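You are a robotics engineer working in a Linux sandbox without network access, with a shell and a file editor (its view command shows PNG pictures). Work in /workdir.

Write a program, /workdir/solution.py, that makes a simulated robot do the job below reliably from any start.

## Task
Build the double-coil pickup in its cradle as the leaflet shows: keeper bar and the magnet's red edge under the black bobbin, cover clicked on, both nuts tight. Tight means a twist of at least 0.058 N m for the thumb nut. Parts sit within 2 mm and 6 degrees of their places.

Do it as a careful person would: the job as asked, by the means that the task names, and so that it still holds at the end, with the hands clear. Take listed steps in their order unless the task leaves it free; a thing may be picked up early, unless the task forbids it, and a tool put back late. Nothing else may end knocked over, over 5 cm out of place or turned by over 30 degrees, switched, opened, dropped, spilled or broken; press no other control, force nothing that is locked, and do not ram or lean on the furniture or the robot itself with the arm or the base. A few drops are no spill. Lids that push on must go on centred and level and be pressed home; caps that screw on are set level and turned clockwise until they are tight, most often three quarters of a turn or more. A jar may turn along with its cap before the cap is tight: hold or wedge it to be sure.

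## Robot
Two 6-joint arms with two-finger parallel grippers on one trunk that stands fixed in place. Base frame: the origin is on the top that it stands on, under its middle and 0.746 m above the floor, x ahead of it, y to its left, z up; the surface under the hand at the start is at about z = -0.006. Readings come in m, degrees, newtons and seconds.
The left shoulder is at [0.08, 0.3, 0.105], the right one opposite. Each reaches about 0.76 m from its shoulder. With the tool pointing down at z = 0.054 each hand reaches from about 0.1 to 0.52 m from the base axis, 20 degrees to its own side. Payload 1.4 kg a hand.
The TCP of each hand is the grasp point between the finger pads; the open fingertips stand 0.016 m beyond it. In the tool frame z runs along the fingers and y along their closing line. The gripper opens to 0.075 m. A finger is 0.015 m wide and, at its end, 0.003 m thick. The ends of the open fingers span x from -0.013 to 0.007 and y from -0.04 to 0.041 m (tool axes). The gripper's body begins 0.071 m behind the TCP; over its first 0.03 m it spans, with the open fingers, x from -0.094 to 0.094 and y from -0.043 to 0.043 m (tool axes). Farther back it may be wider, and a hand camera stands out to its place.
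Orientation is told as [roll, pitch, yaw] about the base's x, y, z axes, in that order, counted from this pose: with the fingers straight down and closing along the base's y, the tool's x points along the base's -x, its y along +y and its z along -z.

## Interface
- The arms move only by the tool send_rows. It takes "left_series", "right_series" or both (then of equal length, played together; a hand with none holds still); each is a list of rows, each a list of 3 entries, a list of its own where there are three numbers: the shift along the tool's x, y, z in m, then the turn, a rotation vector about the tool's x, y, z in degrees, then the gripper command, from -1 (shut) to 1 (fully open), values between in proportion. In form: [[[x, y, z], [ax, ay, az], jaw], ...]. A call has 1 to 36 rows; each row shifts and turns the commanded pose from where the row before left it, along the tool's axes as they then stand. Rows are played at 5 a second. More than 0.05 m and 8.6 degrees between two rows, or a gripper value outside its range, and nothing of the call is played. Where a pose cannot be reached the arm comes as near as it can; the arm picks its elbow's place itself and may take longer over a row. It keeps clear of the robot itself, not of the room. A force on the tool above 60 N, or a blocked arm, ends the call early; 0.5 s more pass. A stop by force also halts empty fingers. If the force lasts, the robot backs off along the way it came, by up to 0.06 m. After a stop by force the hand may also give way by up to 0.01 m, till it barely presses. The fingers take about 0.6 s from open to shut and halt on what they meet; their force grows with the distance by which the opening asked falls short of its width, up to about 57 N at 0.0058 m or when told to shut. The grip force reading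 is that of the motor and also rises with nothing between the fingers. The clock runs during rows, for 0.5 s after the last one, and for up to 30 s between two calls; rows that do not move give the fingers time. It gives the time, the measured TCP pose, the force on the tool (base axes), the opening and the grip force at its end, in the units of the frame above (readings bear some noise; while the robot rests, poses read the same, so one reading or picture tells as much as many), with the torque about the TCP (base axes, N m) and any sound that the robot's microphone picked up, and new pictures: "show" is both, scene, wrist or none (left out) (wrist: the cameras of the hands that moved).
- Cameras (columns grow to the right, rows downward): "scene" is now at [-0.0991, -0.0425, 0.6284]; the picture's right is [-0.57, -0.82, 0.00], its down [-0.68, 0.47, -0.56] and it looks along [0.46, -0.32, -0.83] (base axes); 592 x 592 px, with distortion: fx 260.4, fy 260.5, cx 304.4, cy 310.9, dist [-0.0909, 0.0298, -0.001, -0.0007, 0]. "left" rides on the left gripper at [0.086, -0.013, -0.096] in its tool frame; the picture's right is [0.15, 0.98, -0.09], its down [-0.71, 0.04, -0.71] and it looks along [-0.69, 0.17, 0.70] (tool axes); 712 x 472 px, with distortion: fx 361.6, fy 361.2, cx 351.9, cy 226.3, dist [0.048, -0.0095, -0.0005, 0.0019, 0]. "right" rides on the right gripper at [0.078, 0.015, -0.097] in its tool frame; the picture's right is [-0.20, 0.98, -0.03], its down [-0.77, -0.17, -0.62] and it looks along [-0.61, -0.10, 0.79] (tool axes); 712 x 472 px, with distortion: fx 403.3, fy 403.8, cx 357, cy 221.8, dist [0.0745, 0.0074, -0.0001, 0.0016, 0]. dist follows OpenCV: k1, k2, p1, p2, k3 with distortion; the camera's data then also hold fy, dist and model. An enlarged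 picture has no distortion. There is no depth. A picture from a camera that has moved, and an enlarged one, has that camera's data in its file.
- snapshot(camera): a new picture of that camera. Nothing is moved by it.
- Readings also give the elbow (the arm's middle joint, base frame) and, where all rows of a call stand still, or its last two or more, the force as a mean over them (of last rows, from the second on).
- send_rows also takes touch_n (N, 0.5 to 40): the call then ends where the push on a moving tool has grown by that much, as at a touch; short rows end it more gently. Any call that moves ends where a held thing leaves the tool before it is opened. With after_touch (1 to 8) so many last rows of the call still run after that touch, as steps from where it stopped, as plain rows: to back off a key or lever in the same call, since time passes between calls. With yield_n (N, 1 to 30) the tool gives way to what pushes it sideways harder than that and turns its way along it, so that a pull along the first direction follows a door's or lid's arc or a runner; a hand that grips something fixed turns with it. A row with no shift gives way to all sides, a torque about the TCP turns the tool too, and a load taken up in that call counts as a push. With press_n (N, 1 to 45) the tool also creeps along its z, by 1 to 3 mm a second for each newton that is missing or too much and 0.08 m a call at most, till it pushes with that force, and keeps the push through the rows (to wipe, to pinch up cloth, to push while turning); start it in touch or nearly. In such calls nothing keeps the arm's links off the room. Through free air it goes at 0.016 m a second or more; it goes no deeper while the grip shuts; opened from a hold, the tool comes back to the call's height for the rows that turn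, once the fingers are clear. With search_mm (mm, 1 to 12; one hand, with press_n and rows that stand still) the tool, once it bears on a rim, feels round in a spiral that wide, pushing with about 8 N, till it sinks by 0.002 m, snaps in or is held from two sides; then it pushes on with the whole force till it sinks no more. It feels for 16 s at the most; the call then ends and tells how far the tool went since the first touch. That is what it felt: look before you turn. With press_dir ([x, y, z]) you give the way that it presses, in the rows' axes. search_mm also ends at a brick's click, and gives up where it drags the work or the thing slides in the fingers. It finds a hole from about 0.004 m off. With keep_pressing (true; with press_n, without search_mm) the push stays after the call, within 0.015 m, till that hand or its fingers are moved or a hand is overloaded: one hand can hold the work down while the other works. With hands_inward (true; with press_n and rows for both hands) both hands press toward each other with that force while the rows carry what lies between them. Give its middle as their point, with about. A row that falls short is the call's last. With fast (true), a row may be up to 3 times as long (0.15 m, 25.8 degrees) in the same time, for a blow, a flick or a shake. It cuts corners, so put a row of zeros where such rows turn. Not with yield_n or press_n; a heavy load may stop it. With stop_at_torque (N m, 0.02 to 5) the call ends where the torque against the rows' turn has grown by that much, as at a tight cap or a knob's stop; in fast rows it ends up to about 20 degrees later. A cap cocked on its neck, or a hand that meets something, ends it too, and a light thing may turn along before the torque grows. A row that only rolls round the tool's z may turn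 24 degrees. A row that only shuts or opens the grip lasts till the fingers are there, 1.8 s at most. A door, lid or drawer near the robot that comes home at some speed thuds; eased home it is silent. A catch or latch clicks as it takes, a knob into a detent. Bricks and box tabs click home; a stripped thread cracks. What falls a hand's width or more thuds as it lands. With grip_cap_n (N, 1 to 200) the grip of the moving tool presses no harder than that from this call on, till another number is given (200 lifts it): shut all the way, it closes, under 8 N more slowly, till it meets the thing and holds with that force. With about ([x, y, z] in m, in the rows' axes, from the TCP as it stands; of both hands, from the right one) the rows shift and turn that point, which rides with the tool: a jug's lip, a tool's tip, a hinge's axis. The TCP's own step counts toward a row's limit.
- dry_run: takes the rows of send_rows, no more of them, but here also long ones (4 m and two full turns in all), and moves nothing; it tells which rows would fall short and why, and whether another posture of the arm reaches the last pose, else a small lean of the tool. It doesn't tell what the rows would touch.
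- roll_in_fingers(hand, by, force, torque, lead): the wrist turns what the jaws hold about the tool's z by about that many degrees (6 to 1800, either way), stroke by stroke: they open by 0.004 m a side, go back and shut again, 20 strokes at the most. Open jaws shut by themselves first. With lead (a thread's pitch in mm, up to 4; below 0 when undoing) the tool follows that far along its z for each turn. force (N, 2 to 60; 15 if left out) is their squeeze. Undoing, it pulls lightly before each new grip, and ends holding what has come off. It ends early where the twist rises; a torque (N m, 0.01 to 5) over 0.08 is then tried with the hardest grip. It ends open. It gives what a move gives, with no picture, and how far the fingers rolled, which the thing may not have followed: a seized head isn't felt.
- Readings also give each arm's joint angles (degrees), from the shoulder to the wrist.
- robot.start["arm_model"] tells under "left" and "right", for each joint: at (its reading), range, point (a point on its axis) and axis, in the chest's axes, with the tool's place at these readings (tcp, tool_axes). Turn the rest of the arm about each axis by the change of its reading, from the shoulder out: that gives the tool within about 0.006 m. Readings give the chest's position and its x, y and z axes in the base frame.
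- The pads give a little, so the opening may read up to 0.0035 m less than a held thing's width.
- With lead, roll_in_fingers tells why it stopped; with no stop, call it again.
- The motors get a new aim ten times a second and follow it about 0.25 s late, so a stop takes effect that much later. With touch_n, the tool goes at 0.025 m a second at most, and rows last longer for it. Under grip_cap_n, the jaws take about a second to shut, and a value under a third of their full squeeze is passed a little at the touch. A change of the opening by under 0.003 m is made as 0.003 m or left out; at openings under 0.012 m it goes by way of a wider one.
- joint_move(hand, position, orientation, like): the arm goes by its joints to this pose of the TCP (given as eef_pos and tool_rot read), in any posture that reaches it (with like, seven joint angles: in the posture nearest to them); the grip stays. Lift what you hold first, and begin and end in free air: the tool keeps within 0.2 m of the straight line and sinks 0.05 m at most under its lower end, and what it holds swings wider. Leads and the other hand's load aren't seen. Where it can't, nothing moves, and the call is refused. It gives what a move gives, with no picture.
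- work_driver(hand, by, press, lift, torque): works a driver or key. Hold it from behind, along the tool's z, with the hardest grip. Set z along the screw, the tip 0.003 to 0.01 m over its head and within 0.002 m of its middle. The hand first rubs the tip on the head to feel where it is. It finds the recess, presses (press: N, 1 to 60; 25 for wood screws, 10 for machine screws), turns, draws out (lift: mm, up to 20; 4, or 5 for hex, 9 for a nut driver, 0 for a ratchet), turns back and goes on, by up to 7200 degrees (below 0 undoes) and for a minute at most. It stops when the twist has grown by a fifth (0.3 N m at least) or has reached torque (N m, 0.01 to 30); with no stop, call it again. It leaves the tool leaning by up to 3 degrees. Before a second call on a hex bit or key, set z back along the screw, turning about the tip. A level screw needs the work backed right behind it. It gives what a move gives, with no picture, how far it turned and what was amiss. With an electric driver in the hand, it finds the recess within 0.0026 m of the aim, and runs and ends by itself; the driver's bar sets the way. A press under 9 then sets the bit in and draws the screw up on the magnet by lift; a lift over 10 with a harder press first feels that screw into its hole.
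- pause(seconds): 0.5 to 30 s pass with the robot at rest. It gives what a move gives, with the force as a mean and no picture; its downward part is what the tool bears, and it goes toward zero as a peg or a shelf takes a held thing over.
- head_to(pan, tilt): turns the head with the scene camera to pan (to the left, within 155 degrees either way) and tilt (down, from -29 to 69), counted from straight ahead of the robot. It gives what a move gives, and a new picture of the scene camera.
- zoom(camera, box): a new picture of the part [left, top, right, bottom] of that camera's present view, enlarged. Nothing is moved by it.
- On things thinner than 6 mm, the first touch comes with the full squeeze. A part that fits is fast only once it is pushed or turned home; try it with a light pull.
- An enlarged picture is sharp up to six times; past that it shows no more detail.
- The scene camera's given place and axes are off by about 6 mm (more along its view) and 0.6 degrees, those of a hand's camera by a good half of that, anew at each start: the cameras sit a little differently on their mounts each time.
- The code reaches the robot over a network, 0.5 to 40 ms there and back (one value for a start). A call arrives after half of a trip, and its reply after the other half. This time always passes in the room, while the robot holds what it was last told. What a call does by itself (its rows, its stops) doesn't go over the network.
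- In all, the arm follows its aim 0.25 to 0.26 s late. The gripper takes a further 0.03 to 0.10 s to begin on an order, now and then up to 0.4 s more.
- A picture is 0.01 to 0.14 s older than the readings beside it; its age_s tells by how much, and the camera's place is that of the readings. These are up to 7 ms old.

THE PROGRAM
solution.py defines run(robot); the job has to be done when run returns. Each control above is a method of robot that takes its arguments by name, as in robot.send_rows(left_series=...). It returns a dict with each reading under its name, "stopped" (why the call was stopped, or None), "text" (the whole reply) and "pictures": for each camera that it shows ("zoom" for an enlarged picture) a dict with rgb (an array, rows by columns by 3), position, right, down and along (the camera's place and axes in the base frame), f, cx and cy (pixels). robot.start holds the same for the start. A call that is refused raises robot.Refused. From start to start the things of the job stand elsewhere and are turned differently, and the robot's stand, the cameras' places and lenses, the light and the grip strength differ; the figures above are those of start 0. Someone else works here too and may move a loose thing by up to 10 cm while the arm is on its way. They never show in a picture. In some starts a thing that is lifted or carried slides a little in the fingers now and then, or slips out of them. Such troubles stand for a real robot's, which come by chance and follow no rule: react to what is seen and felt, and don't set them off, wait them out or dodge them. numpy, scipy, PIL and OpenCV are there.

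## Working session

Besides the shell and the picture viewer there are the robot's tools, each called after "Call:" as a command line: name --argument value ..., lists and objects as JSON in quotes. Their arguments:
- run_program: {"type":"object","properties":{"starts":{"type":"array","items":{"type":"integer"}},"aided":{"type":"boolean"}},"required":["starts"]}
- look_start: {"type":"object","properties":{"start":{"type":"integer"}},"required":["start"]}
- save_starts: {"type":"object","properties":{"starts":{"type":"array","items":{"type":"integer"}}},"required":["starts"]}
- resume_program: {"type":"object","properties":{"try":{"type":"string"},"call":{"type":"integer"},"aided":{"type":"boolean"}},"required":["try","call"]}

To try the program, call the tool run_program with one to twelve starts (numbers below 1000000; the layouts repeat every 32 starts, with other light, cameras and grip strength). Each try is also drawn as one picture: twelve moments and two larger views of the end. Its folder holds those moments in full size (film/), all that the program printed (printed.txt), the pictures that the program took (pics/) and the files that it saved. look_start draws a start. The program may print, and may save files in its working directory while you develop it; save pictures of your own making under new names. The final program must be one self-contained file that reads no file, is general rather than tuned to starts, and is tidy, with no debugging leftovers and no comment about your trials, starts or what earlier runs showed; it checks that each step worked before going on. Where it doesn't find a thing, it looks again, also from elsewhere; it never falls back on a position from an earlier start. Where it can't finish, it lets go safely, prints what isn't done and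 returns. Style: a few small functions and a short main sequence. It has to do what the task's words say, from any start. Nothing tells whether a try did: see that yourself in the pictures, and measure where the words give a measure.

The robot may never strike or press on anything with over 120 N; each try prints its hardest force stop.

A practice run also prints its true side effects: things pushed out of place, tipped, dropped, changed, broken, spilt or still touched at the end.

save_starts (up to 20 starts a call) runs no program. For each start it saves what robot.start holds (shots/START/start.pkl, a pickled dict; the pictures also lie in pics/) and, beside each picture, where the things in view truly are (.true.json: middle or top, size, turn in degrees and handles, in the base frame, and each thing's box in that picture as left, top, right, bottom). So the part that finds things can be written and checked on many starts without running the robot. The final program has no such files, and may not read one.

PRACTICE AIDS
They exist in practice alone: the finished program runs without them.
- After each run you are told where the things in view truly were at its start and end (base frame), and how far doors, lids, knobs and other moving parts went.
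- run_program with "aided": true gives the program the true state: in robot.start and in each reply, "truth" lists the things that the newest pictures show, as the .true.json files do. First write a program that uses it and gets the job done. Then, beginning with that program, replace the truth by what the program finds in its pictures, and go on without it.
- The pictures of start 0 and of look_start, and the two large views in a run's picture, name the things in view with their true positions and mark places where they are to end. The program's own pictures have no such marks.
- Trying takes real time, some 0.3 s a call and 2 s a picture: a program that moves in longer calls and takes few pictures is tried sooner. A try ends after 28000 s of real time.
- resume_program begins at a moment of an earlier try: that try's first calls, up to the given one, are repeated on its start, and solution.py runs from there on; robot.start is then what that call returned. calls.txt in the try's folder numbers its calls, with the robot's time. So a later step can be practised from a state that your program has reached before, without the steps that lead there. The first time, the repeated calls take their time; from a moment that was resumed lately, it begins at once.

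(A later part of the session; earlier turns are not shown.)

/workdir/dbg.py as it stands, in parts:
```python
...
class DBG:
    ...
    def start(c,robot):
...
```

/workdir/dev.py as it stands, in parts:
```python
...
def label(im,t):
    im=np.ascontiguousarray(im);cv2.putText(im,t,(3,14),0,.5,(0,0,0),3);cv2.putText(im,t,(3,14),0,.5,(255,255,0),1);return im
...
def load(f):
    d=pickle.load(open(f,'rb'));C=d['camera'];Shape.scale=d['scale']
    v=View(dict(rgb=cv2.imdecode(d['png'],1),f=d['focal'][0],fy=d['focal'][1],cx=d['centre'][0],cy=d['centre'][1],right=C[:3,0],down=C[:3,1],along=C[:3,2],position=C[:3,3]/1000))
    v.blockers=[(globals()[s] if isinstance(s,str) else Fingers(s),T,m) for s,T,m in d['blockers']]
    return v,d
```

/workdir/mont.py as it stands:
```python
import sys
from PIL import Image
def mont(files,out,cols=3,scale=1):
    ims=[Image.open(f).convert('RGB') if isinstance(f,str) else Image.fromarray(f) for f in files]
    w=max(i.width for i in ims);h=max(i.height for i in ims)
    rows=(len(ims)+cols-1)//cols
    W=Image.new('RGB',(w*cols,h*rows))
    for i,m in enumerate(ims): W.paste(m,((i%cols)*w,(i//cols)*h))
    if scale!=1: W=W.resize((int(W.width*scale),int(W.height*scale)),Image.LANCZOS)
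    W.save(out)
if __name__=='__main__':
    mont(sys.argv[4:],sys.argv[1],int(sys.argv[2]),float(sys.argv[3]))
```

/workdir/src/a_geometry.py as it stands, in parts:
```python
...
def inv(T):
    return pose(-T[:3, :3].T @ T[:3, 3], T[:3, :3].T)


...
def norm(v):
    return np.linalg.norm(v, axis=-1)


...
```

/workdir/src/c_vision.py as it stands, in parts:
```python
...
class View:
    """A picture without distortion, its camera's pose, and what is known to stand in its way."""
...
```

Call:
run_program --starts '[32,33,34,35]' --aided true

```text
start 32: the program ran to its end; ended at 8 s after 16 calls; force stops 0; side effects: none; picture: runs/019_start32/film.png
truly, at the start (base frame, m): maple spacer middle [0.26, -0.263, 0.017], turned 84.0 degrees; steel keeper bar middle [0.207, -0.253, 0.017], turned 77.0 degrees; bar magnet middle [0.316, -0.271, 0.017], turned 85.0 degrees; black bobbin middle [0.173, -0.141, 0.011], turned 42.0 degrees; cream bobbin middle [0.295, -0.125, 0.014], turned 50.0 degrees; mounting ring middle [0.193, -0.524, 0.018], turned 61.0 degrees; pickup cover middle [0.314, -0.516, 0.017], turned 110.0 degrees; brass control plate middle [0.404, 0.372, 0.015], turned -98.0 degrees; double-coil pickup leaflet middle [0.505, -0.366, 0.122], turned -99.0 degrees; green tone pot middle [0.301, 0.332, 0.028], turned -98.0 degrees; alloy jig middle [0.332, 0.194, 0.016], turned -98.0 degrees; control plate work board middle [0.332, 0.194, 0.007], turned -98.0 degrees; pickup base plate middle [0.25, -0.39, 0.033], turned -98.0 degrees; humbucker work board middle [0.25, -0.39, 0.01], turned -98.0 degrees; control plate leaflet middle [0.583, 0.159, 0.122], turned -98.0 degrees; large ring nut middle [0.272, 0.07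, 0.017], turned -98.0 degrees
truly, at the end (base frame, m): maple spacer middle [0.26, -0.263, 0.017], turned 84.0 degrees; steel keeper bar middle [0.207, -0.253, 0.017], turned 77.0 degrees; bar magnet middle [0.316, -0.271, 0.017], turned 85.0 degrees; black bobbin middle [0.173, -0.141, 0.011], turned 42.0 degrees; cream bobbin middle [0.295, -0.125, 0.014], turned 50.0 degrees; mounting ring middle [0.193, -0.524, 0.018], turned 61.0 degrees; height sleeve middle [0.15, -0.622, 0.023], turned -98.0 degrees; pickup cover middle [0.314, -0.516, 0.017], turned 110.0 degrees; brass control plate middle [0.404, 0.372, 0.015], turned -98.0 degrees; green tone pot middle [0.301, 0.332, 0.028], turned -98.0 degrees; blue volume pot middle [0.307, 0.38, 0.028], turned -98.0 degrees; alloy jig middle [0.332, 0.194, 0.016], turned -98.0 degrees; control plate work board middle [0.332, 0.194, 0.007], turned -98.0 degrees; small silver ring nut middle [0.258, -0.027, 0.017], turned -98.0 degrees; toggle switch middle [0.317, 0.428, 0.032], turned -98.0 degrees; small black ring nut middle [0.265, 0.022, 0.017], turned -98.0 degrees

start 33: the program ran to its end; ended at 8 s after 16 calls; force stops 0; side effects: none; picture: runs/019_start33/film.png
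truly, at the start (base frame, m): maple spacer middle [0.177, -0.225, 0.017], turned -114.0 degrees; steel keeper bar middle [0.229, -0.234, 0.017], turned -75.0 degrees; bar magnet middle [0.287, -0.245, 0.017], turned 62.0 degrees; black bobbin middle [0.353, -0.119, 0.014], turned 69.0 degrees; cream bobbin middle [0.079, -0.101, 0.0], turned -164.0 degrees; mounting ring middle [0.145, -0.488, 0.017], turned 49.0 degrees; pickup cover middle [0.274, -0.47, 0.016], turned 178.0 degrees; brass control plate middle [0.41, 0.395, 0.015], turned -101.0 degrees; alloy jig middle [0.326, 0.22, 0.017], turned -101.0 degrees; green tone pot middle [0.303, 0.361, 0.029], turned -101.0 degrees; control plate work board middle [0.326, 0.22, 0.008], turned -101.0 degrees; blue volume pot middle [0.313, 0.409, 0.029], turned -101.0 degrees; double-coil pickup leaflet middle [0.479, -0.473, 0.131], turned -102.0 degrees; toggle switch middle [0.326, 0.456, 0.032], turned -101.0 degrees; control plate leaflet middle [0.574, 0.17, 0.131], turned -101.0 degrees; pickup base plate middle [0.208, -0.358, 0.032], turned -101.0 degrees
truly, at the end (base frame, m): maple spacer middle [0.177, -0.225, 0.017], turned -114.0 degrees; steel keeper bar middle [0.229, -0.234, 0.017], turned -75.0 degrees; bar magnet middle [0.287, -0.245, 0.017], turned 62.0 degrees; black bobbin middle [0.353, -0.119, 0.014], turned 69.0 degrees; cream bobbin middle [0.079, -0.101, 0.0], turned -164.0 degrees; mounting ring middle [0.145, -0.488, 0.017], turned 49.0 degrees; height sleeve middle [0.098, -0.575, 0.022], turned -101.0 degrees; height sleeve middle [0.14, -0.584, 0.022], turned -101.0 degrees; pickup cover middle [0.274, -0.47, 0.016], turned 178.0 degrees; brass control plate middle [0.41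, 0.395, 0.015], turned -101.0 degrees; alloy jig middle [0.326, 0.22, 0.017], turned -101.0 degrees; green tone pot middle [0.303, 0.361, 0.029], turned -101.0 degrees; control plate work board middle [0.326, 0.22, 0.008], turned -101.0 degrees; blue volume pot middle [0.313, 0.409, 0.029], turned -101.0 degrees; small silver ring nut middle [0.238, 0.003, 0.017], turned -101.0 degrees; toggle switch middle [0.326, 0.456, 0.032], turned -101.0 degrees

start 34: the program ran to its end; ended at 7 s after 16 calls; force stops 0; side effects: none; picture: runs/019_start34/film.png
truly, at the start (base frame, m): maple spacer middle [0.324, -0.191, 0.013], turned 90.0 degrees; steel keeper bar middle [0.275, -0.196, 0.013], turned 96.0 degrees; bar magnet middle [0.384, -0.174, 0.013], turned 77.0 degrees; black bobbin middle [0.391, -0.008, -0.001], turned -165.0 degrees; cream bobbin middle [0.143, -0.095, -0.004], turned -8.0 degrees; mounting ring middle [0.333, -0.455, 0.013], turned -101.0 degrees; pickup cover middle [0.235, -0.293, 0.006], turned 101.0 degrees; control plate leaflet middle [0.499, 0.315, 0.124], turned -80.0 degrees; alloy jig middle [0.267, 0.278, 0.014], turned -80.0 degrees; control plate work board middle [0.267, 0.278, 0.005], turned -80.0 degrees; black dome knob middle [0.337, 0.113, 0.021], turned -80.0 degrees; folded red t-shirt middle [0.298, -0.792, 0.02], turned -79.0 degrees; folded red t-shirt middle [0.314, -0.784, -0.001], turned -81.0 degrees; brass control plate middle [0.284, 0.487, 0.013], turned -80.0 degrees; large ring nut middle [0.246, 0.129, 0.015], turned -80.0 degrees; cream dome knob middle [0.346, 0.057, 0.021], turned -80.0 degrees
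truly, at the end (base frame, m): maple spacer middle [0.324, -0.191, 0.013], turned 90.0 degrees; steel keeper bar middle [0.275, -0.196, 0.013], turned 96.0 degrees; bar magnet middle [0.384, -0.174, 0.013], turned 77.0 degrees; black bobbin middle [0.391, -0.008, -0.001], turned -165.0 degrees; cream bobbin middle [0.143, -0.095, -0.004], turned -8.0 degrees; mounting ring middle [0.333, -0.455, 0.013], turned -101.0 degrees; height sleeve middle [0.329, -0.554, 0.018], turned -80.0 degrees; pickup cover middle [0.235, -0.293, 0.006], turned 101.0 degrees; control plate leaflet middle [0.499, 0.315, 0.124], turned -80.0 degrees; alloy jig middle [0.267, 0.278, 0.014], turned -80.0 degrees; control plate work board middle [0.267, 0.278, 0.005], turned -80.0 degrees; small silver ring nut middle [0.264, 0.024, 0.015], turned -80.0 degrees; black dome knob middle [0.337, 0.113, 0.021], turned -80.0 degrees; small black ring nut middle [0.255, 0.077, 0.015], turned -80.0 degrees; brass control plate middle [0.284, 0.487, 0.013], turned -80.0 degrees; large ring nut middle [0.246, 0.129, 0.015], turned -80.0 degrees

start 35: the program ran to its end; ended at 7 s after 16 calls; force stops 0; side effects: none; picture: runs/019_start35/film.png
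truly, at the start (base frame, m): maple spacer middle [0.259, -0.189, 0.015], turned -76.0 degrees; steel keeper bar middle [0.311, -0.177, 0.015], turned 86.0 degrees; bar magnet middle [0.363, -0.177, 0.015], turned 101.0 degrees; black bobbin middle [0.418, -0.03, -0.001], turned 100.0 degrees; cream bobbin middle [0.309, -0.036, 0.012], turned 40.0 degrees; mounting ring middle [0.305, -0.441, 0.016], turned -101.0 degrees; pickup cover middle [0.223, -0.464, 0.001], turned 90.0 degrees; control plate leaflet middle [0.509, 0.313, 0.117], turned -83.0 degrees; alloy jig middle [0.257, 0.282, 0.016], turned -83.0 degrees; control plate work board middle [0.257, 0.282, 0.007], turned -83.0 degrees; folded red t-shirt middle [0.254, -0.781, 0.023], turned -82.0 degrees; folded red t-shirt middle [0.27, -0.774, 0.002], turned -84.0 degrees; black dome knob middle [0.317, 0.121, 0.023], turned -83.0 degrees; brass control plate middle [0.281, 0.482, 0.015], turned -83.0 degrees; large ring nut middle [0.23, 0.14, 0.017], turned -83.0 degrees; cream dome knob middle [0.324, 0.066, 0.023], turned -83.0 degrees
truly, at the end (base frame, m): maple spacer middle [0.259, -0.189, 0.015], turned -76.0 degrees; steel keeper bar middle [0.311, -0.177, 0.015], turned 86.0 degrees; bar magnet middle [0.363, -0.177, 0.015], turned 101.0 degrees; black bobbin middle [0.418, -0.03, -0.001], turned 100.0 degrees; cream bobbin middle [0.309, -0.036, 0.012], turned 40.0 degrees; mounting ring middle [0.305, -0.441, 0.016], turned -101.0 degrees; pickup cover middle [0.223, -0.464, 0.001], turned 90.0 degrees; thumb nut middle [0.381, -0.532, 0.018], turned -99.0 degrees; thumb nut middle [0.424, -0.526, 0.018], turned 27.0 degrees; control plate leaflet middle [0.509, 0.313, 0.117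], turned -83.0 degrees; alloy jig middle [0.257, 0.282, 0.016], turned -83.0 degrees; control plate work board middle [0.257, 0.282, 0.007], turned -83.0 degrees; black dome knob middle [0.317, 0.121, 0.023], turned -83.0 degrees; brass control plate middle [0.281, 0.482, 0.015], turned -83.0 degrees; pickup base plate middle [0.331, -0.304, 0.031], turned -83.0 degrees; large ring nut middle [0.23, 0.14, 0.017], turned -83.0 degrees
```

Call:
run_program --starts '[43,45,46,56,49,37,44,48,50,62]' --aided true

```text
start 43: the program ran to its end; ended at 7 s after 16 calls; force stops 0; side effects: none; picture: runs/020_start43/film.png
truly, at the start (base frame, m): maple spacer middle [0.239, -0.004, 0.013], turned 102.0 degrees; steel keeper bar middle [0.296, 0.01, 0.013], turned -88.0 degrees; bar magnet middle [0.349, 0.028, 0.013], turned -69.0 degrees; black bobbin middle [0.373, 0.189, -0.001], turned 111.0 degrees; cream bobbin middle [0.19, 0.103, 0.01], turned -156.0 degrees; mounting ring middle [0.322, -0.255, 0.014], turned 109.0 degrees; height sleeve middle [0.359, -0.347, 0.019], turned -77.0 degrees; pickup cover middle [0.221, -0.094, 0.012], turned -126.0 degrees; thumb nut middle [0.401, -0.337, 0.016], turned 142.0 degrees; thumb nut middle [0.444, -0.327, 0.016], turned -71.0 degrees; cream dome knob middle [0.277, 0.262, 0.019], turned -77.0 degrees; black dome knob middle [0.265, 0.314, 0.019], turned -77.0 degrees; small silver ring nut middle [0.202, 0.227, 0.013], turned -77.0 degrees; pickup base plate middle [0.326, -0.112, 0.029], turned -77.0 degrees; humbucker work board middle [0.326, -0.112, 0.006], turned -77.0 degrees; small black ring nut middle [0.191, 0.275, 0.013], turned -77.0 degrees
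truly, at the end (base frame, m): maple spacer middle [0.239, -0.004, 0.013], turned 102.0 degrees; steel keeper bar middle [0.296, 0.01, 0.013], turned -88.0 degrees; bar magnet middle [0.349, 0.028, 0.013], turned -69.0 degrees; black bobbin middle [0.373, 0.189, -0.001], turned 111.0 degrees; cream bobbin middle [0.19, 0.103, 0.01], turned -156.0 degrees; mounting ring middle [0.322, -0.255, 0.014], turned 109.0 degrees; height sleeve middle [0.317, -0.357, 0.019], turned -77.0 degrees; height sleeve middle [0.359, -0.347, 0.019], turned -77.0 degrees; pickup cover middle [0.221, -0.094, 0.012], turned -126.0 degrees; thumb nut middle [0.401, -0.337, 0.016], turned 142.0 degrees; thumb nut middle [0.444, -0.327, 0.016], turned -71.0 degrees; cream dome knob middle [0.277, 0.262, 0.019], turned -77.0 degrees; pickup base plate middle [0.326, -0.112, 0.029], turned -77.0 degrees; black dome knob middle [0.265, 0.314, 0.019], turned -77.0 degrees; humbucker work board middle [0.326, -0.112, 0.006], turned -77.0 degrees; small silver ring nut middle [0.202, 0.227, 0.013], turned -77.0 degrees

start 45: the program ran to its end; ended at 7 s after 16 calls; force stops 0; side effects: none; picture: runs/020_start45/film.png
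truly, at the start (base frame, m): maple spacer middle [0.285, -0.184, 0.018], turned -87.0 degrees; steel keeper bar middle [0.235, -0.186, 0.018], turned -94.0 degrees; bar magnet middle [0.338, -0.181, 0.018], turned -76.0 degrees; black bobbin middle [0.176, -0.058, 0.009], turned 58.0 degrees; cream bobbin middle [0.285, -0.065, 0.015], turned -47.0 degrees; mounting ring middle [0.258, -0.447, 0.019], turned 104.0 degrees; height sleeve middle [0.231, -0.549, 0.024], turned -89.0 degrees; height sleeve middle [0.275, -0.548, 0.024], turned -89.0 degrees; pickup cover middle [0.175, -0.418, 0.012], turned -74.0 degrees; control plate leaflet middle [0.54, 0.281, 0.123], turned -89.0 degrees; alloy jig middle [0.286, 0.278, 0.018], turned -89.0 degrees; control plate work board middle [0.286, 0.278, 0.009], turned -89.0 degrees; folded red t-shirt middle [0.163, -0.777, 0.025], turned -88.0 degrees; folded red t-shirt middle [0.18, -0.772, 0.005], turned -91.0 degrees; brass control plate middle [0.332, 0.468, 0.017], turned -89.0 degrees; black dome knob middle [0.326, 0.117, 0.024], turned -89.0 degrees
truly, at the end (base frame, m): maple spacer middle [0.285, -0.184, 0.018], turned -87.0 degrees; steel keeper bar middle [0.235, -0.186, 0.018], turned -94.0 degrees; bar magnet middle [0.338, -0.181, 0.018], turned -76.0 degrees; black bobbin middle [0.176, -0.058, 0.009], turned 58.0 degrees; cream bobbin middle [0.285, -0.065, 0.015], turned -47.0 degrees; mounting ring middle [0.258, -0.447, 0.019], turned 104.0 degrees; pickup cover middle [0.175, -0.418, 0.012], turned -74.0 degrees; thumb nut middle [0.361, -0.547, 0.021], turned -90.0 degrees; control plate leaflet middle [0.54, 0.281, 0.123], turned -89.0 degrees; alloy jig middle [0.286, 0.278, 0.018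], turned -89.0 degrees; control plate work board middle [0.286, 0.278, 0.009], turned -89.0 degrees; brass control plate middle [0.332, 0.468, 0.017], turned -89.0 degrees; black dome knob middle [0.326, 0.117, 0.024], turned -89.0 degrees; green tone pot middle [0.234, 0.412, 0.03], turned -89.0 degrees; large ring nut middle [0.245, 0.145, 0.019], turned -89.0 degrees; pickup base plate middle [0.294, -0.312, 0.034], turned -89.0 degrees

start 46: the program ran to its end; ended at 8 s after 16 calls; force stops 0; side effects: none; picture: runs/020_start46/film.png
truly, at the start (base frame, m): maple spacer middle [0.211, 0.043, 0.017], turned 93.0 degrees; steel keeper bar middle [0.258, 0.054, 0.017], turned -81.0 degrees; bar magnet middle [0.312, 0.061, 0.017], turned -88.0 degrees; black bobbin middle [0.135, 0.131, 0.004], turned -85.0 degrees; cream bobbin middle [0.23, 0.197, 0.014], turned 11.0 degrees; mounting ring middle [0.268, -0.201, 0.018], turned 121.0 degrees; pickup cover middle [0.173, -0.229, 0.003], turned 15.0 degrees; thumb nut middle [0.343, -0.289, 0.02], turned 131.0 degrees; thumb nut middle [0.384, -0.282, 0.02], turned 101.0 degrees; cream dome knob middle [0.266, 0.306, 0.025], turned -81.0 degrees; black dome knob middle [0.257, 0.36, 0.025], turned -81.0 degrees; small silver ring nut middle [0.187, 0.275, 0.019], turned -81.0 degrees; small black ring nut middle [0.179, 0.325, 0.019], turned -81.0 degrees; double-coil pickup leaflet middle [0.538, -0.08, 0.119], turned -81.0 degrees; control plate leaflet middle [0.443, 0.558, 0.119], turned -81.0 degrees; pickup base plate middle [0.286, -0.065, 0.032], turned -81.0 degrees
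truly, at the end (base frame, m): maple spacer middle [0.211, 0.043, 0.017], turned 93.0 degrees; steel keeper bar middle [0.258, 0.054, 0.017], turned -81.0 degrees; bar magnet middle [0.312, 0.061, 0.017], turned -88.0 degrees; black bobbin middle [0.135, 0.131, 0.004], turned -85.0 degrees; cream bobbin middle [0.23, 0.197, 0.014], turned 11.0 degrees; mounting ring middle [0.268, -0.201, 0.018], turned 121.0 degrees; height sleeve middle [0.259, -0.302, 0.023], turned -81.0 degrees; height sleeve middle [0.301, -0.295, 0.023], turned -81.0 degrees; pickup cover middle [0.173, -0.229, 0.003], turned 15.0 degrees; thumb nut middle [0.343, -0.289, 0.02], turned 131.0 degrees; thumb nut middle [0.384, -0.282, 0.02], turned 101.0 degrees; pickup base plate middle [0.286, -0.065, 0.032], turned -81.0 degrees; cream dome knob middle [0.266, 0.306, 0.025], turned -81.0 degrees; humbucker work board middle [0.286, -0.065, 0.01], turned -81.0 degrees; black dome knob middle [0.257, 0.36, 0.025], turned -81.0 degrees; small silver ring nut middle [0.187, 0.275, 0.019], turned -81.0 degrees

start 56: the program ran to its end; ended at 7 s after 16 calls; force stops 0; side effects: none; picture: runs/020_start56/film.png
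truly, at the start (base frame, m): maple spacer middle [0.306, -0.01, 0.012], turned -72.0 degrees; steel keeper bar middle [0.26, -0.022, 0.012], turned 94.0 degrees; bar magnet middle [0.362, 0.002, 0.012], turned 100.0 degrees; black bobbin middle [0.394, 0.144, 0.006], turned 55.0 degrees; cream bobbin middle [0.276, 0.142, -0.001], turned 20.0 degrees; mounting ring middle [0.321, -0.271, 0.013], turned -43.0 degrees; height sleeve middle [0.312, -0.365, 0.018], turned -80.0 degrees; height sleeve middle [0.353, -0.358, 0.018], turned -80.0 degrees; pickup cover middle [0.227, -0.132, 0.009], turned -156.0 degrees; thumb nut middle [0.394, -0.351, 0.016], turned 135.0 degrees; thumb nut middle [0.435, -0.344, 0.016], turned -79.0 degrees; black dome knob middle [0.309, 0.279, 0.023], turned -80.0 degrees; cream dome knob middle [0.319, 0.22, 0.023], turned -80.0 degrees; pickup base plate middle [0.335, -0.13, 0.027], turned -80.0 degrees; small black ring nut middle [0.223, 0.241, 0.017], turned -80.0 degrees; large ring nut middle [0.214, 0.296, 0.017], turned -80.0 degrees
truly, at the end (base frame, m): maple spacer middle [0.306, -0.01, 0.012], turned -72.0 degrees; steel keeper bar middle [0.26, -0.022, 0.012], turned 94.0 degrees; bar magnet middle [0.362, 0.002, 0.012], turned 100.0 degrees; black bobbin middle [0.394, 0.144, 0.006], turned 55.0 degrees; cream bobbin middle [0.276, 0.142, -0.001], turned 20.0 degrees; mounting ring middle [0.321, -0.271, 0.013], turned -43.0 degrees; height sleeve middle [0.312, -0.365, 0.018], turned -80.0 degrees; height sleeve middle [0.353, -0.358, 0.018], turned -80.0 degrees; pickup cover middle [0.227, -0.132, 0.009], turned -156.0 degrees; thumb nut middle [0.394, -0.351, 0.016], turned 135.0 degrees; thumb nut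 middle [0.435, -0.344, 0.016], turned -79.0 degrees; black dome knob middle [0.309, 0.279, 0.023], turned -80.0 degrees; cream dome knob middle [0.319, 0.22, 0.023], turned -80.0 degrees; pickup base plate middle [0.335, -0.13, 0.027], turned -80.0 degrees; humbucker work board middle [0.335, -0.13, 0.006], turned -80.0 degrees; small black ring nut middle [0.223, 0.241, 0.017], turned -80.0 degrees

start 49: the program ran to its end; ended at 8 s after 16 calls; force stops 0; side effects: none; picture: runs/020_start49/film.png
truly, at the start (base frame, m): maple spacer middle [0.196, -0.245, 0.024], turned 65.0 degrees; steel keeper bar middle [0.252, -0.262, 0.024], turned 83.0 degrees; bar magnet middle [0.312, -0.27, 0.024], turned -111.0 degrees; black bobbin middle [0.239, -0.158, 0.021], turned 90.0 degrees; cream bobbin middle [0.336, -0.142, 0.021], turned 73.0 degrees; mounting ring middle [0.166, -0.531, 0.025], turned 67.0 degrees; pickup cover middle [0.066, -0.535, 0.016], turned 153.0 degrees; thumb nut middle [0.213, -0.647, 0.027], turned -69.0 degrees; brass control plate middle [0.42, 0.376, 0.022], turned -100.0 degrees; blue volume pot middle [0.316, 0.388, 0.037], turned -100.0 degrees; alloy jig middle [0.336, 0.187, 0.024], turned -100.0 degrees; control plate work board middle [0.336, 0.187, 0.014], turned -100.0 degrees; toggle switch middle [0.328, 0.439, 0.041], turned -100.0 degrees; double-coil pickup leaflet middle [0.507, -0.471, 0.143], turned -106.0 degrees; pickup base plate middle [0.234, -0.394, 0.041], turned -100.0 degrees; humbucker work board middle [0.234, -0.394, 0.016], turned -100.0 degrees
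truly, at the end (base frame, m): maple spacer middle [0.196, -0.245, 0.024], turned 65.0 degrees; steel keeper bar middle [0.252, -0.262, 0.024], turned 83.0 degrees; bar magnet middle [0.312, -0.27, 0.024], turned -111.0 degrees; black bobbin middle [0.239, -0.158, 0.021], turned 90.0 degrees; cream bobbin middle [0.336, -0.142, 0.021], turned 73.0 degrees; mounting ring middle [0.166, -0.531, 0.025], turned 67.0 degrees; height sleeve middle [0.122, -0.631, 0.03], turned -100.0 degrees; height sleeve middle [0.168, -0.639, 0.03], turned -100.0 degrees; pickup cover middle [0.066, -0.535, 0.016], turned 153.0 degrees; thumb nut middle [0.213, -0.647, 0.027], turned -69.0 degrees; brass control plate middle [0.42, 0.376, 0.022], turned -100.0 degrees; green tone pot middle [0.307, 0.337, 0.037], turned -100.0 degrees; blue volume pot middle [0.316, 0.388, 0.037], turned -100.0 degrees; alloy jig middle [0.336, 0.187, 0.024], turned -100.0 degrees; small silver ring nut middle [0.249, -0.047, 0.024], turned -100.0 degrees; control plate work board middle [0.336, 0.187, 0.014], turned -100.0 degrees

start 37: the program ran to its end; ended at 7 s after 16 calls; force stops 0; side effects: none; picture: runs/020_start37/film.png
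truly, at the start (base frame, m): maple spacer middle [0.179, -0.173, 0.016], turned -100.0 degrees; steel keeper bar middle [0.238, -0.184, 0.016], turned -104.0 degrees; bar magnet middle [0.289, -0.185, 0.016], turned -89.0 degrees; black bobbin middle [0.155, -0.088, 0.013], turned 124.0 degrees; cream bobbin middle [0.209, -0.035, 0.013], turned -32.0 degrees; mounting ring middle [0.173, -0.455, 0.017], turned -82.0 degrees; height sleeve middle [0.14, -0.549, 0.022], turned -95.0 degrees; height sleeve middle [0.184, -0.553, 0.022], turned -95.0 degrees; pickup cover middle [0.3, -0.273, 0.016], turned -4.0 degrees; control plate leaflet middle [0.532, 0.253, 0.12], turned -95.0 degrees; alloy jig middle [0.279, 0.275, 0.018], turned -95.0 degrees; control plate work board middle [0.279, 0.275, 0.008], turned -95.0 degrees; folded red t-shirt middle [0.051, -0.763, 0.023], turned -94.0 degrees; folded red t-shirt middle [0.069, -0.76, 0.002], turned -96.0 degrees; brass control plate middle [0.349, 0.476, 0.016], turned -95.0 degrees; black dome knob middle [0.305, 0.096, 0.025], turned -95.0 degrees
truly, at the end (base frame, m): maple spacer middle [0.179, -0.173, 0.016], turned -100.0 degrees; steel keeper bar middle [0.238, -0.184, 0.016], turned -104.0 degrees; bar magnet middle [0.289, -0.185, 0.016], turned -89.0 degrees; black bobbin middle [0.155, -0.088, 0.013], turned 124.0 degrees; cream bobbin middle [0.209, -0.035, 0.013], turned -32.0 degrees; pickup cover middle [0.3, -0.273, 0.016], turned -4.0 degrees; control plate leaflet middle [0.532, 0.253, 0.12], turned -95.0 degrees; alloy jig middle [0.279, 0.275, 0.018], turned -95.0 degrees; control plate work board middle [0.279, 0.275, 0.008], turned -95.0 degrees; small silver ring nut middle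 [0.21, 0.027, 0.018], turned -95.0 degrees; brass control plate middle [0.349, 0.476, 0.016], turned -95.0 degrees; cream dome knob middle [0.3, 0.038, 0.025], turned -95.0 degrees; green tone pot middle [0.237, 0.425, 0.031], turned -95.0 degrees; pickup base plate middle [0.228, -0.313, 0.032], turned -95.0 degrees; small black ring nut middle [0.215, 0.081, 0.018], turned -95.0 degrees; black dome knob middle [0.305, 0.096, 0.025], turned -95.0 degrees

start 44: the program ran to its end; ended at 7 s after 16 calls; force stops 0; side effects: none; picture: runs/020_start44/film.png
truly, at the start (base frame, m): maple spacer middle [0.285, -0.217, 0.016], turned -101.0 degrees; steel keeper bar middle [0.232, -0.219, 0.016], turned -82.0 degrees; bar magnet middle [0.342, -0.214, 0.016], turned -100.0 degrees; black bobbin middle [0.512, -0.101, -0.001], turned -167.0 degrees; cream bobbin middle [0.29, -0.074, 0.013], turned 1.0 degrees; mounting ring middle [0.264, -0.487, 0.017], turned -91.0 degrees; height sleeve middle [0.249, -0.584, 0.021], turned -87.0 degrees; height sleeve middle [0.292, -0.582, 0.021], turned -87.0 degrees; pickup cover middle [0.198, -0.519, 0.01], turned 81.0 degrees; thumb nut middle [0.335, -0.579, 0.019], turned -71.0 degrees; thumb nut middle [0.379, -0.577, 0.019], turned 163.0 degrees; control plate leaflet middle [0.521, 0.259, 0.124], turned -87.0 degrees; alloy jig middle [0.268, 0.245, 0.016], turned -87.0 degrees; control plate work board middle [0.268, 0.245, 0.007], turned -87.0 degrees; brass control plate middle [0.306, 0.441, 0.015], turned -87.0 degrees; folded red t-shirt middle [0.19, -0.815, 0.023], turned -86.0 degrees
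truly, at the end (base frame, m): maple spacer middle [0.285, -0.217, 0.016], turned -101.0 degrees; steel keeper bar middle [0.232, -0.219, 0.016], turned -82.0 degrees; bar magnet middle [0.342, -0.214, 0.016], turned -100.0 degrees; black bobbin middle [0.512, -0.101, -0.001], turned -167.0 degrees; cream bobbin middle [0.29, -0.074, 0.013], turned 1.0 degrees; mounting ring middle [0.264, -0.487, 0.017], turned -91.0 degrees; control plate leaflet middle [0.521, 0.259, 0.124], turned -87.0 degrees; alloy jig middle [0.268, 0.245, 0.016], turned -87.0 degrees; small silver ring nut middle [0.238, 0.006, 0.017], turned -87.0 degrees; control plate work board middle [0.268, 0.245, 0.007], turned -87.0 degrees; brass control plate middle [0.306, 0.441, 0.015], turned -87.0 degrees; cream dome knob middle [0.319, 0.028, 0.022], turned -87.0 degrees; green tone pot middle [0.209, 0.379, 0.029], turned -87.0 degrees; black dome knob middle [0.316, 0.083, 0.022], turned -87.0 degrees; blue volume pot middle [0.206, 0.43, 0.029], turned -87.0 degrees; large ring nut middle [0.232, 0.107, 0.017], turned -87.0 degrees

start 48: the program ran to its end; ended at 7 s after 16 calls; force stops 0; side effects: none; picture: runs/020_start48/film.png
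truly, at the start (base frame, m): maple spacer middle [0.224, -0.041, 0.023], turned -107.0 degrees; steel keeper bar middle [0.287, -0.049, 0.023], turned -89.0 degrees; bar magnet middle [0.343, -0.058, 0.023], turned -86.0 degrees; black bobbin middle [0.221, 0.044, 0.019], turned -170.0 degrees; cream bobbin middle [0.378, 0.092, 0.019], turned 173.0 degrees; mounting ring middle [0.211, -0.332, 0.023], turned 112.0 degrees; height sleeve middle [0.224, -0.443, 0.029], turned -97.0 degrees; pickup cover middle [0.14, -0.125, 0.015], turned 130.0 degrees; thumb nut middle [0.271, -0.449, 0.026], turned -12.0 degrees; thumb nut middle [0.318, -0.454, 0.026], turned -25.0 degrees; black dome knob middle [0.364, 0.231, 0.027], turned -97.0 degrees; folded red t-shirt middle [0.088, -0.635, 0.028], turned -95.0 degrees; folded red t-shirt middle [0.106, -0.632, 0.007], turned -98.0 degrees; large ring nut middle [0.287, 0.269, 0.021], turned -97.0 degrees; alloy jig middle [0.344, 0.396, 0.021], turned -97.0 degrees; cream dome knob middle [0.357, 0.178, 0.027], turned -97.0 degrees
truly, at the end (base frame, m): maple spacer middle [0.224, -0.041, 0.023], turned -107.0 degrees; steel keeper bar middle [0.287, -0.049, 0.023], turned -89.0 degrees; bar magnet middle [0.343, -0.058, 0.023], turned -86.0 degrees; black bobbin middle [0.221, 0.044, 0.019], turned -170.0 degrees; cream bobbin middle [0.378, 0.092, 0.019], turned 173.0 degrees; mounting ring middle [0.211, -0.332, 0.023], turned 112.0 degrees; height sleeve middle [0.224, -0.443, 0.029], turned -97.0 degrees; pickup cover middle [0.14, -0.125, 0.015], turned 130.0 degrees; thumb nut middle [0.271, -0.449, 0.026], turned -12.0 degrees; thumb nut middle [0.318, -0.454, 0.026], turned -25.0 degrees; black dome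 knob middle [0.364, 0.231, 0.027], turned -97.0 degrees; pickup base plate middle [0.277, -0.19, 0.04], turned -97.0 degrees; large ring nut middle [0.287, 0.269, 0.021], turned -97.0 degrees; alloy jig middle [0.344, 0.396, 0.021], turned -97.0 degrees; cream dome knob middle [0.357, 0.178, 0.027], turned -97.0 degrees; control plate work board middle [0.344, 0.396, 0.012], turned -97.0 degrees

start 50: the program ran to its end; ended at 8 s after 16 calls; force stops 0; side effects: none; picture: runs/020_start50/film.png
truly, at the start (base frame, m): maple spacer middle [0.228, -0.047, 0.016], turned 65.0 degrees; steel keeper bar middle [0.288, -0.045, 0.016], turned -115.0 degrees; bar magnet middle [0.344, -0.046, 0.016], turned 98.0 degrees; black bobbin middle [0.302, 0.085, 0.013], turned -122.0 degrees; cream bobbin middle [0.174, 0.083, 0.008], turned 39.0 degrees; mounting ring middle [0.222, -0.331, 0.017], turned 120.0 degrees; height sleeve middle [0.194, -0.437, 0.023], turned -94.0 degrees; height sleeve middle [0.241, -0.44, 0.023], turned -94.0 degrees; pickup cover middle [0.17, -0.154, 0.014], turned 154.0 degrees; thumb nut middle [0.288, -0.443, 0.02], turned 86.0 degrees; thumb nut middle [0.335, -0.446, 0.02], turned 164.0 degrees; folded red t-shirt middle [0.115, -0.64, 0.021], turned -92.0 degrees; black dome knob middle [0.349, 0.226, 0.023], turned -94.0 degrees; folded red t-shirt middle [0.132, -0.636, 0.001], turned -95.0 degrees; alloy jig middle [0.319, 0.403, 0.016], turned -94.0 degrees; cream dome knob middle [0.345, 0.169, 0.023], turned -94.0 degrees
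truly, at the end (base frame, m): maple spacer middle [0.228, -0.047, 0.016], turned 65.0 degrees; steel keeper bar middle [0.288, -0.045, 0.016], turned -115.0 degrees; bar magnet middle [0.344, -0.046, 0.016], turned 98.0 degrees; black bobbin middle [0.302, 0.085, 0.013], turned -122.0 degrees; cream bobbin middle [0.174, 0.083, 0.008], turned 39.0 degrees; mounting ring middle [0.222, -0.331, 0.017], turned 120.0 degrees; height sleeve middle [0.241, -0.44, 0.023], turned -94.0 degrees; pickup cover middle [0.17, -0.154, 0.014], turned 154.0 degrees; thumb nut middle [0.288, -0.443, 0.02], turned 86.0 degrees; thumb nut middle [0.335, -0.446, 0.02], turned 164.0 degrees; black dome knob middle [0.349, 0.226, 0.023], turned -94.0 degrees; pickup base plate middle [0.281, -0.186, 0.033], turned -94.0 degrees; humbucker work board middle [0.281, -0.186, 0.009], turned -94.0 degrees; alloy jig middle [0.319, 0.403, 0.016], turned -94.0 degrees; cream dome knob middle [0.345, 0.169, 0.023], turned -94.0 degrees; large ring nut middle [0.264, 0.263, 0.017], turned -94.0 degrees

start 62: the program ran to its end; ended at 8 s after 16 calls; force stops 0; side effects: none; picture: runs/020_start62/film.png
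truly, at the start (base frame, m): maple spacer middle [0.252, 0.06, 0.014], turned 93.0 degrees; steel keeper bar middle [0.206, 0.056, 0.014], turned -72.0 degrees; bar magnet middle [0.308, 0.078, 0.014], turned -51.0 degrees; black bobbin middle [0.215, 0.152, 0.012], turned -68.0 degrees; cream bobbin middle [0.013, 0.15, -0.001], turned 40.0 degrees; mounting ring middle [0.262, -0.193, 0.015], turned -70.0 degrees; pickup cover middle [0.129, -0.084, 0.001], turned 87.0 degrees; thumb nut middle [0.38, -0.267, 0.018], turned 69.0 degrees; cream dome knob middle [0.25, 0.323, 0.021], turned -80.0 degrees; black dome knob middle [0.241, 0.375, 0.021], turned -80.0 degrees; small silver ring nut middle [0.175, 0.292, 0.016], turned -80.0 degrees; control plate leaflet middle [0.426, 0.57, 0.116], turned -80.0 degrees; pickup base plate middle [0.279, -0.055, 0.029], turned -80.0 degrees; red t-shirt middle [0.638, -0.436, 0.041], its own corners (two of the hem, then the upper outer ends) [[0.547, -0.46, 0.001], [0.645, -0.415, -0.002], [0.582, -0.577, 0.009], [0.559, -0.389, -0.002]], the middle of its top edge [0.753, -0.448, 0.001], 12% lying open; humbucker work board middle [0.279, -0.055, 0.008], turned -80.0 degrees; double-coil pickup leaflet middle [0.496, 0.016, 0.116], turned -78.0 degrees
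truly, at the end (base frame, m): maple spacer middle [0.252, 0.06, 0.014], turned 93.0 degrees; steel keeper bar middle [0.206, 0.056, 0.014], turned -72.0 degrees; bar magnet middle [0.308, 0.078, 0.014], turned -51.0 degrees; black bobbin middle [0.215, 0.152, 0.012], turned -68.0 degrees; cream bobbin middle [0.013, 0.15, -0.001], turned 40.0 degrees; mounting ring middle [0.262, -0.193, 0.015], turned -70.0 degrees; height sleeve middle [0.257, -0.289, 0.02], turned -80.0 degrees; height sleeve middle [0.298, -0.282, 0.02], turned -80.0 degrees; pickup cover middle [0.129, -0.084, 0.001], turned 87.0 degrees; thumb nut middle [0.339, -0.275, 0.018], turned 132.0 degrees; thumb nut middle [0.38, -0.267, 0.018], turned 69.0 degrees; pickup base plate middle [0.279, -0.055, 0.029], turned -80.0 degrees; humbucker work board middle [0.279, -0.055, 0.008], turned -80.0 degrees; cream dome knob middle [0.25, 0.323, 0.021], turned -80.0 degrees; black dome knob middle [0.241, 0.375, 0.021], turned -80.0 degrees; small silver ring nut middle [0.175, 0.292, 0.016], turned -80.0 degrees
```

```bash
cd /workdir
cat > src/e_search.py <<'E'
# ---------------------------------------------------------------- searching

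def overhead(views, low, high, density=1.6):
    """Views from one viewpoint, joined into one that looks straight down on a stretch of the table."""
    eye = views[0].camera[:3, 3]
    axes = np.array([[0.0, -1, 0], [-1, 0, 0], [0, 0, -1]])
    f, (cy, cx) = density * eye[2], density * (np.array(high) - eye[:2])
    size = tuple(int(v) for v in density * (np.array(high) - low)[::-1])
    joined = None
    for view in views:
        K = np.array([[view.focal[0], 0, view.centre[0]], [0, view.focal[1], view.centre[1]], [0, 0, 1]])
        H = K @ view.camera[:3, :3].T @ axes @ np.linalg.inv([[f, 0, cx], [0, f, cy], [0, 0, 1]])
        layers = np.dstack([view.rgb, np.ones(view.rgb.shape[:2])]).astype(np.float32)
        warped = cv2.warpPerspective(layers, H, size, flags=cv2.INTER_LINEAR | cv2.WARP_INVERSE_MAP)
        rgb, inside = warped[..., :3], warped[..., 3] > 0.999
        if joined is None:
            joined = rgb
        elif inside.any():
            joined[inside] = rgb[inside] * joined[inside].mean(0) / rgb[inside].mean(0)
    return View(dict(rgb=np.clip(joined, 0, 255).astype(np.uint8), f=f, cx=cx, cy=cy, position=eye / 1000,
                     right=axes[0], down=axes[1], along=axes[2]))


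E
cat >> dev.py <<'E'
def scene(s,tag='A'):
    r=[r for r in sorted(glob.glob(f'/workdir/runs/*_start{s}')) if glob.glob(r+f'/dbg/*_{tag}.pkl')][0]
    vs=[load(f) for f in sorted(glob.glob(r+f'/dbg/*_{tag}.pkl'))]
    truth={}
    for f in sorted(glob.glob(r+'/dbg/*_[AB].pkl')):
        for n,ts in pickle.load(open(f,'rb'))['truth'].items():
            for t in ts:
                if all(norm(np.subtract(t['centre'],u['centre']))>.005 for u in truth.setdefault(n,[])):truth[n].append(t)
    return overhead([v for v,d in vs],(-40,-730),(570,290)),truth
STARTS=[32,33,34,35,37,43,44,45,46,48,49,50,56,62]
E
cat > t1.py <<'E'
from dev import *
ims=[]
for s in (34,35,43,44,56,62):
    t=time.time();v,T=scene(s);print(time.time()-t,v.camera[:3,3]);ims.append(label(v.rgb,str(s)))
mont(ims,'tmp/a.png',2,.56)
E
python3 t1.py
```

```text
0.7216150760650635 [-89.1 -12.7 626. ]
0.5855832099914551 [-89.2 -12.5 625.9]
0.5482258796691895 [-89.  -12.4 626. ]
0.5628452301025391 [-89.1 -12.5 626. ]
0.5635237693786621 [-87.1 -13.  622.9]
0.5525336265563965 [-89.3 -12.6 625.8]
```

View /workdir/tmp/a.png

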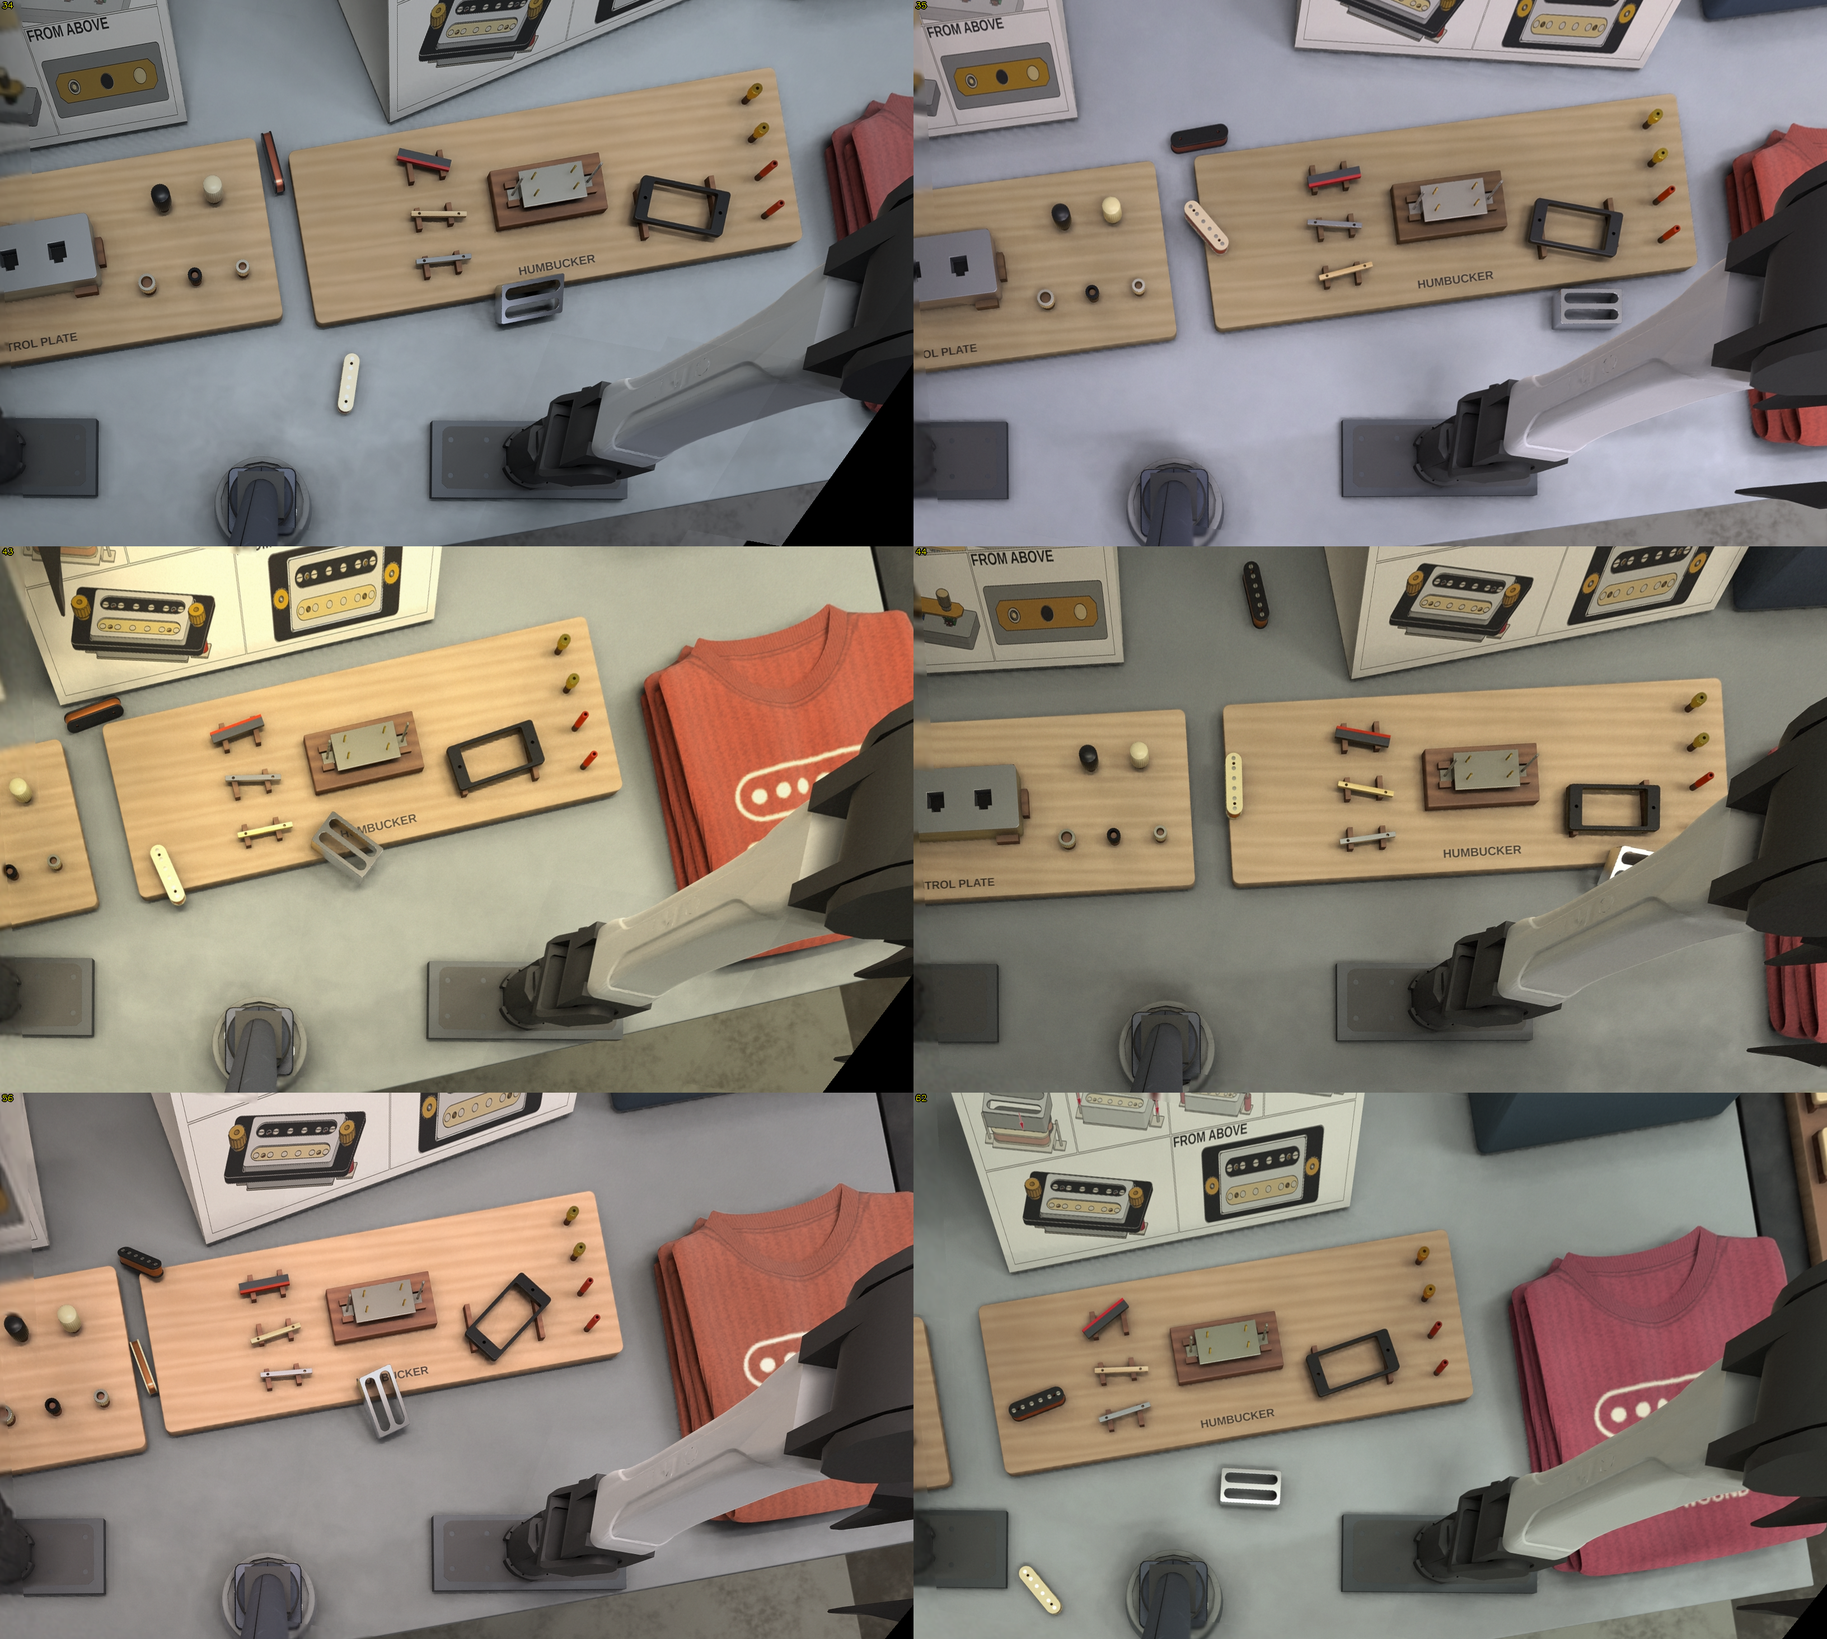

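```bash
cd /workdir && cat > t1.py <<'E'
from dev import *
ims=[]
for s in (32,49,46):
  for tag in 'AB':
    v,T=scene(s,tag);ims.append(label(v.rgb,str(s)+tag))
mont(ims,'tmp/a.png',2,.42)
for s in STARTS:
    v,T=scene(s)
    print(s,[ (np.array(T[n][0]['size'])*1000).astype(int).tolist() if n in T else None for n in('double-coil pickup leaflet','control plate leaflet','humbucker work board')],[(T[n][0]['tilt']) if n in T else None for n in('black bobbin','cream bobbin','pickup cover','mounting ring','bar magnet','maple spacer','steel keeper bar')])
d=pickle.load(open('shots/0/start.pkl','rb'));print(d['arm_model']['right']['range'],d['arm_model']['left']['range'],d['arm_model']['right']['point'],d['arm_model']['right']['at'])
E
python3 t1.py
```

```text
32 [[403, 185, 255], [403, 185, 255], [568, 203, 31]] [25, 0, 0, 0, 0, 0, 0]
33 [[433, 199, 274], [433, 199, 274], None] [0, 0, 0, 0, 0, 0, 0]
34 [None, [423, 194, 267], None] [90, 0, 27, 0, 0, 0, 0]
35 [None, [393, 180, 248], [543, 194, 30]] [180, 0, 0, 0, 0, 0, 0]
37 [None, [400, 184, 253], None] [0, 0, 0, 0, 0, 0, 0]
43 [[431, 198, 272], None, [552, 197, 30]] [90, 0, 0, 0, 0, 0, 0]
44 [None, [415, 190, 262], None] [0, 0, 21, 0, 0, 0, 0]
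45 [None, [403, 185, 255], None] [22, 0, 28, 0, 0, 0, 0]
46 [[392, 180, 248], [392, 180, 248], [537, 192, 30]] [90, 0, 0, 0, 0, 0, 0]
48 [None, None, [602, 215, 33]] [0, 0, 11, 0, 0, 0, 0]
49 [[452, 207, 286], [452, 207, 286], [591, 211, 33]] [0, 0, 11, 0, 0, 0, 0]
50 [None, None, [599, 214, 33]] [0, 19, 19, 0, 0, 0, 0]
56 [None, [453, 208, 286], [531, 190, 29]] [24, 90, 16, 0, 0, 0, 0]
62 [[389, 179, 246], [389, 179, 246], [529, 189, 29]] [0, 0, 0, 0, 0, 0, 0]
[[-148.0, 173.0], [-88.0, 118.0], [0.0, 0.0], [2.0, 175.0], [-88.0, 88.0], [2.0, 178.0], [-118.0, 118.0]] [[-148.0, 173.0], [-88.0, 118.0], [0.0, 0.0], [2.0, 175.0], [-88.0, 88.0], [2.0, 178.0], [-118.0, 118.0]] [[0.06, -0.3, -0.0409], [0.08, -0.2998, 0.0], [0.08, -0.2998, 0.0], [0.1956, -0.2989, 0.2374], [0.4471, -0.297, 0.2558], [0.4849, -0.2968, 0.1808], [0.4445, -0.2969, 0.1465]] [0.44, 25.96, 0.0, 73.62, 81.79, 89.69, -0.34]
```

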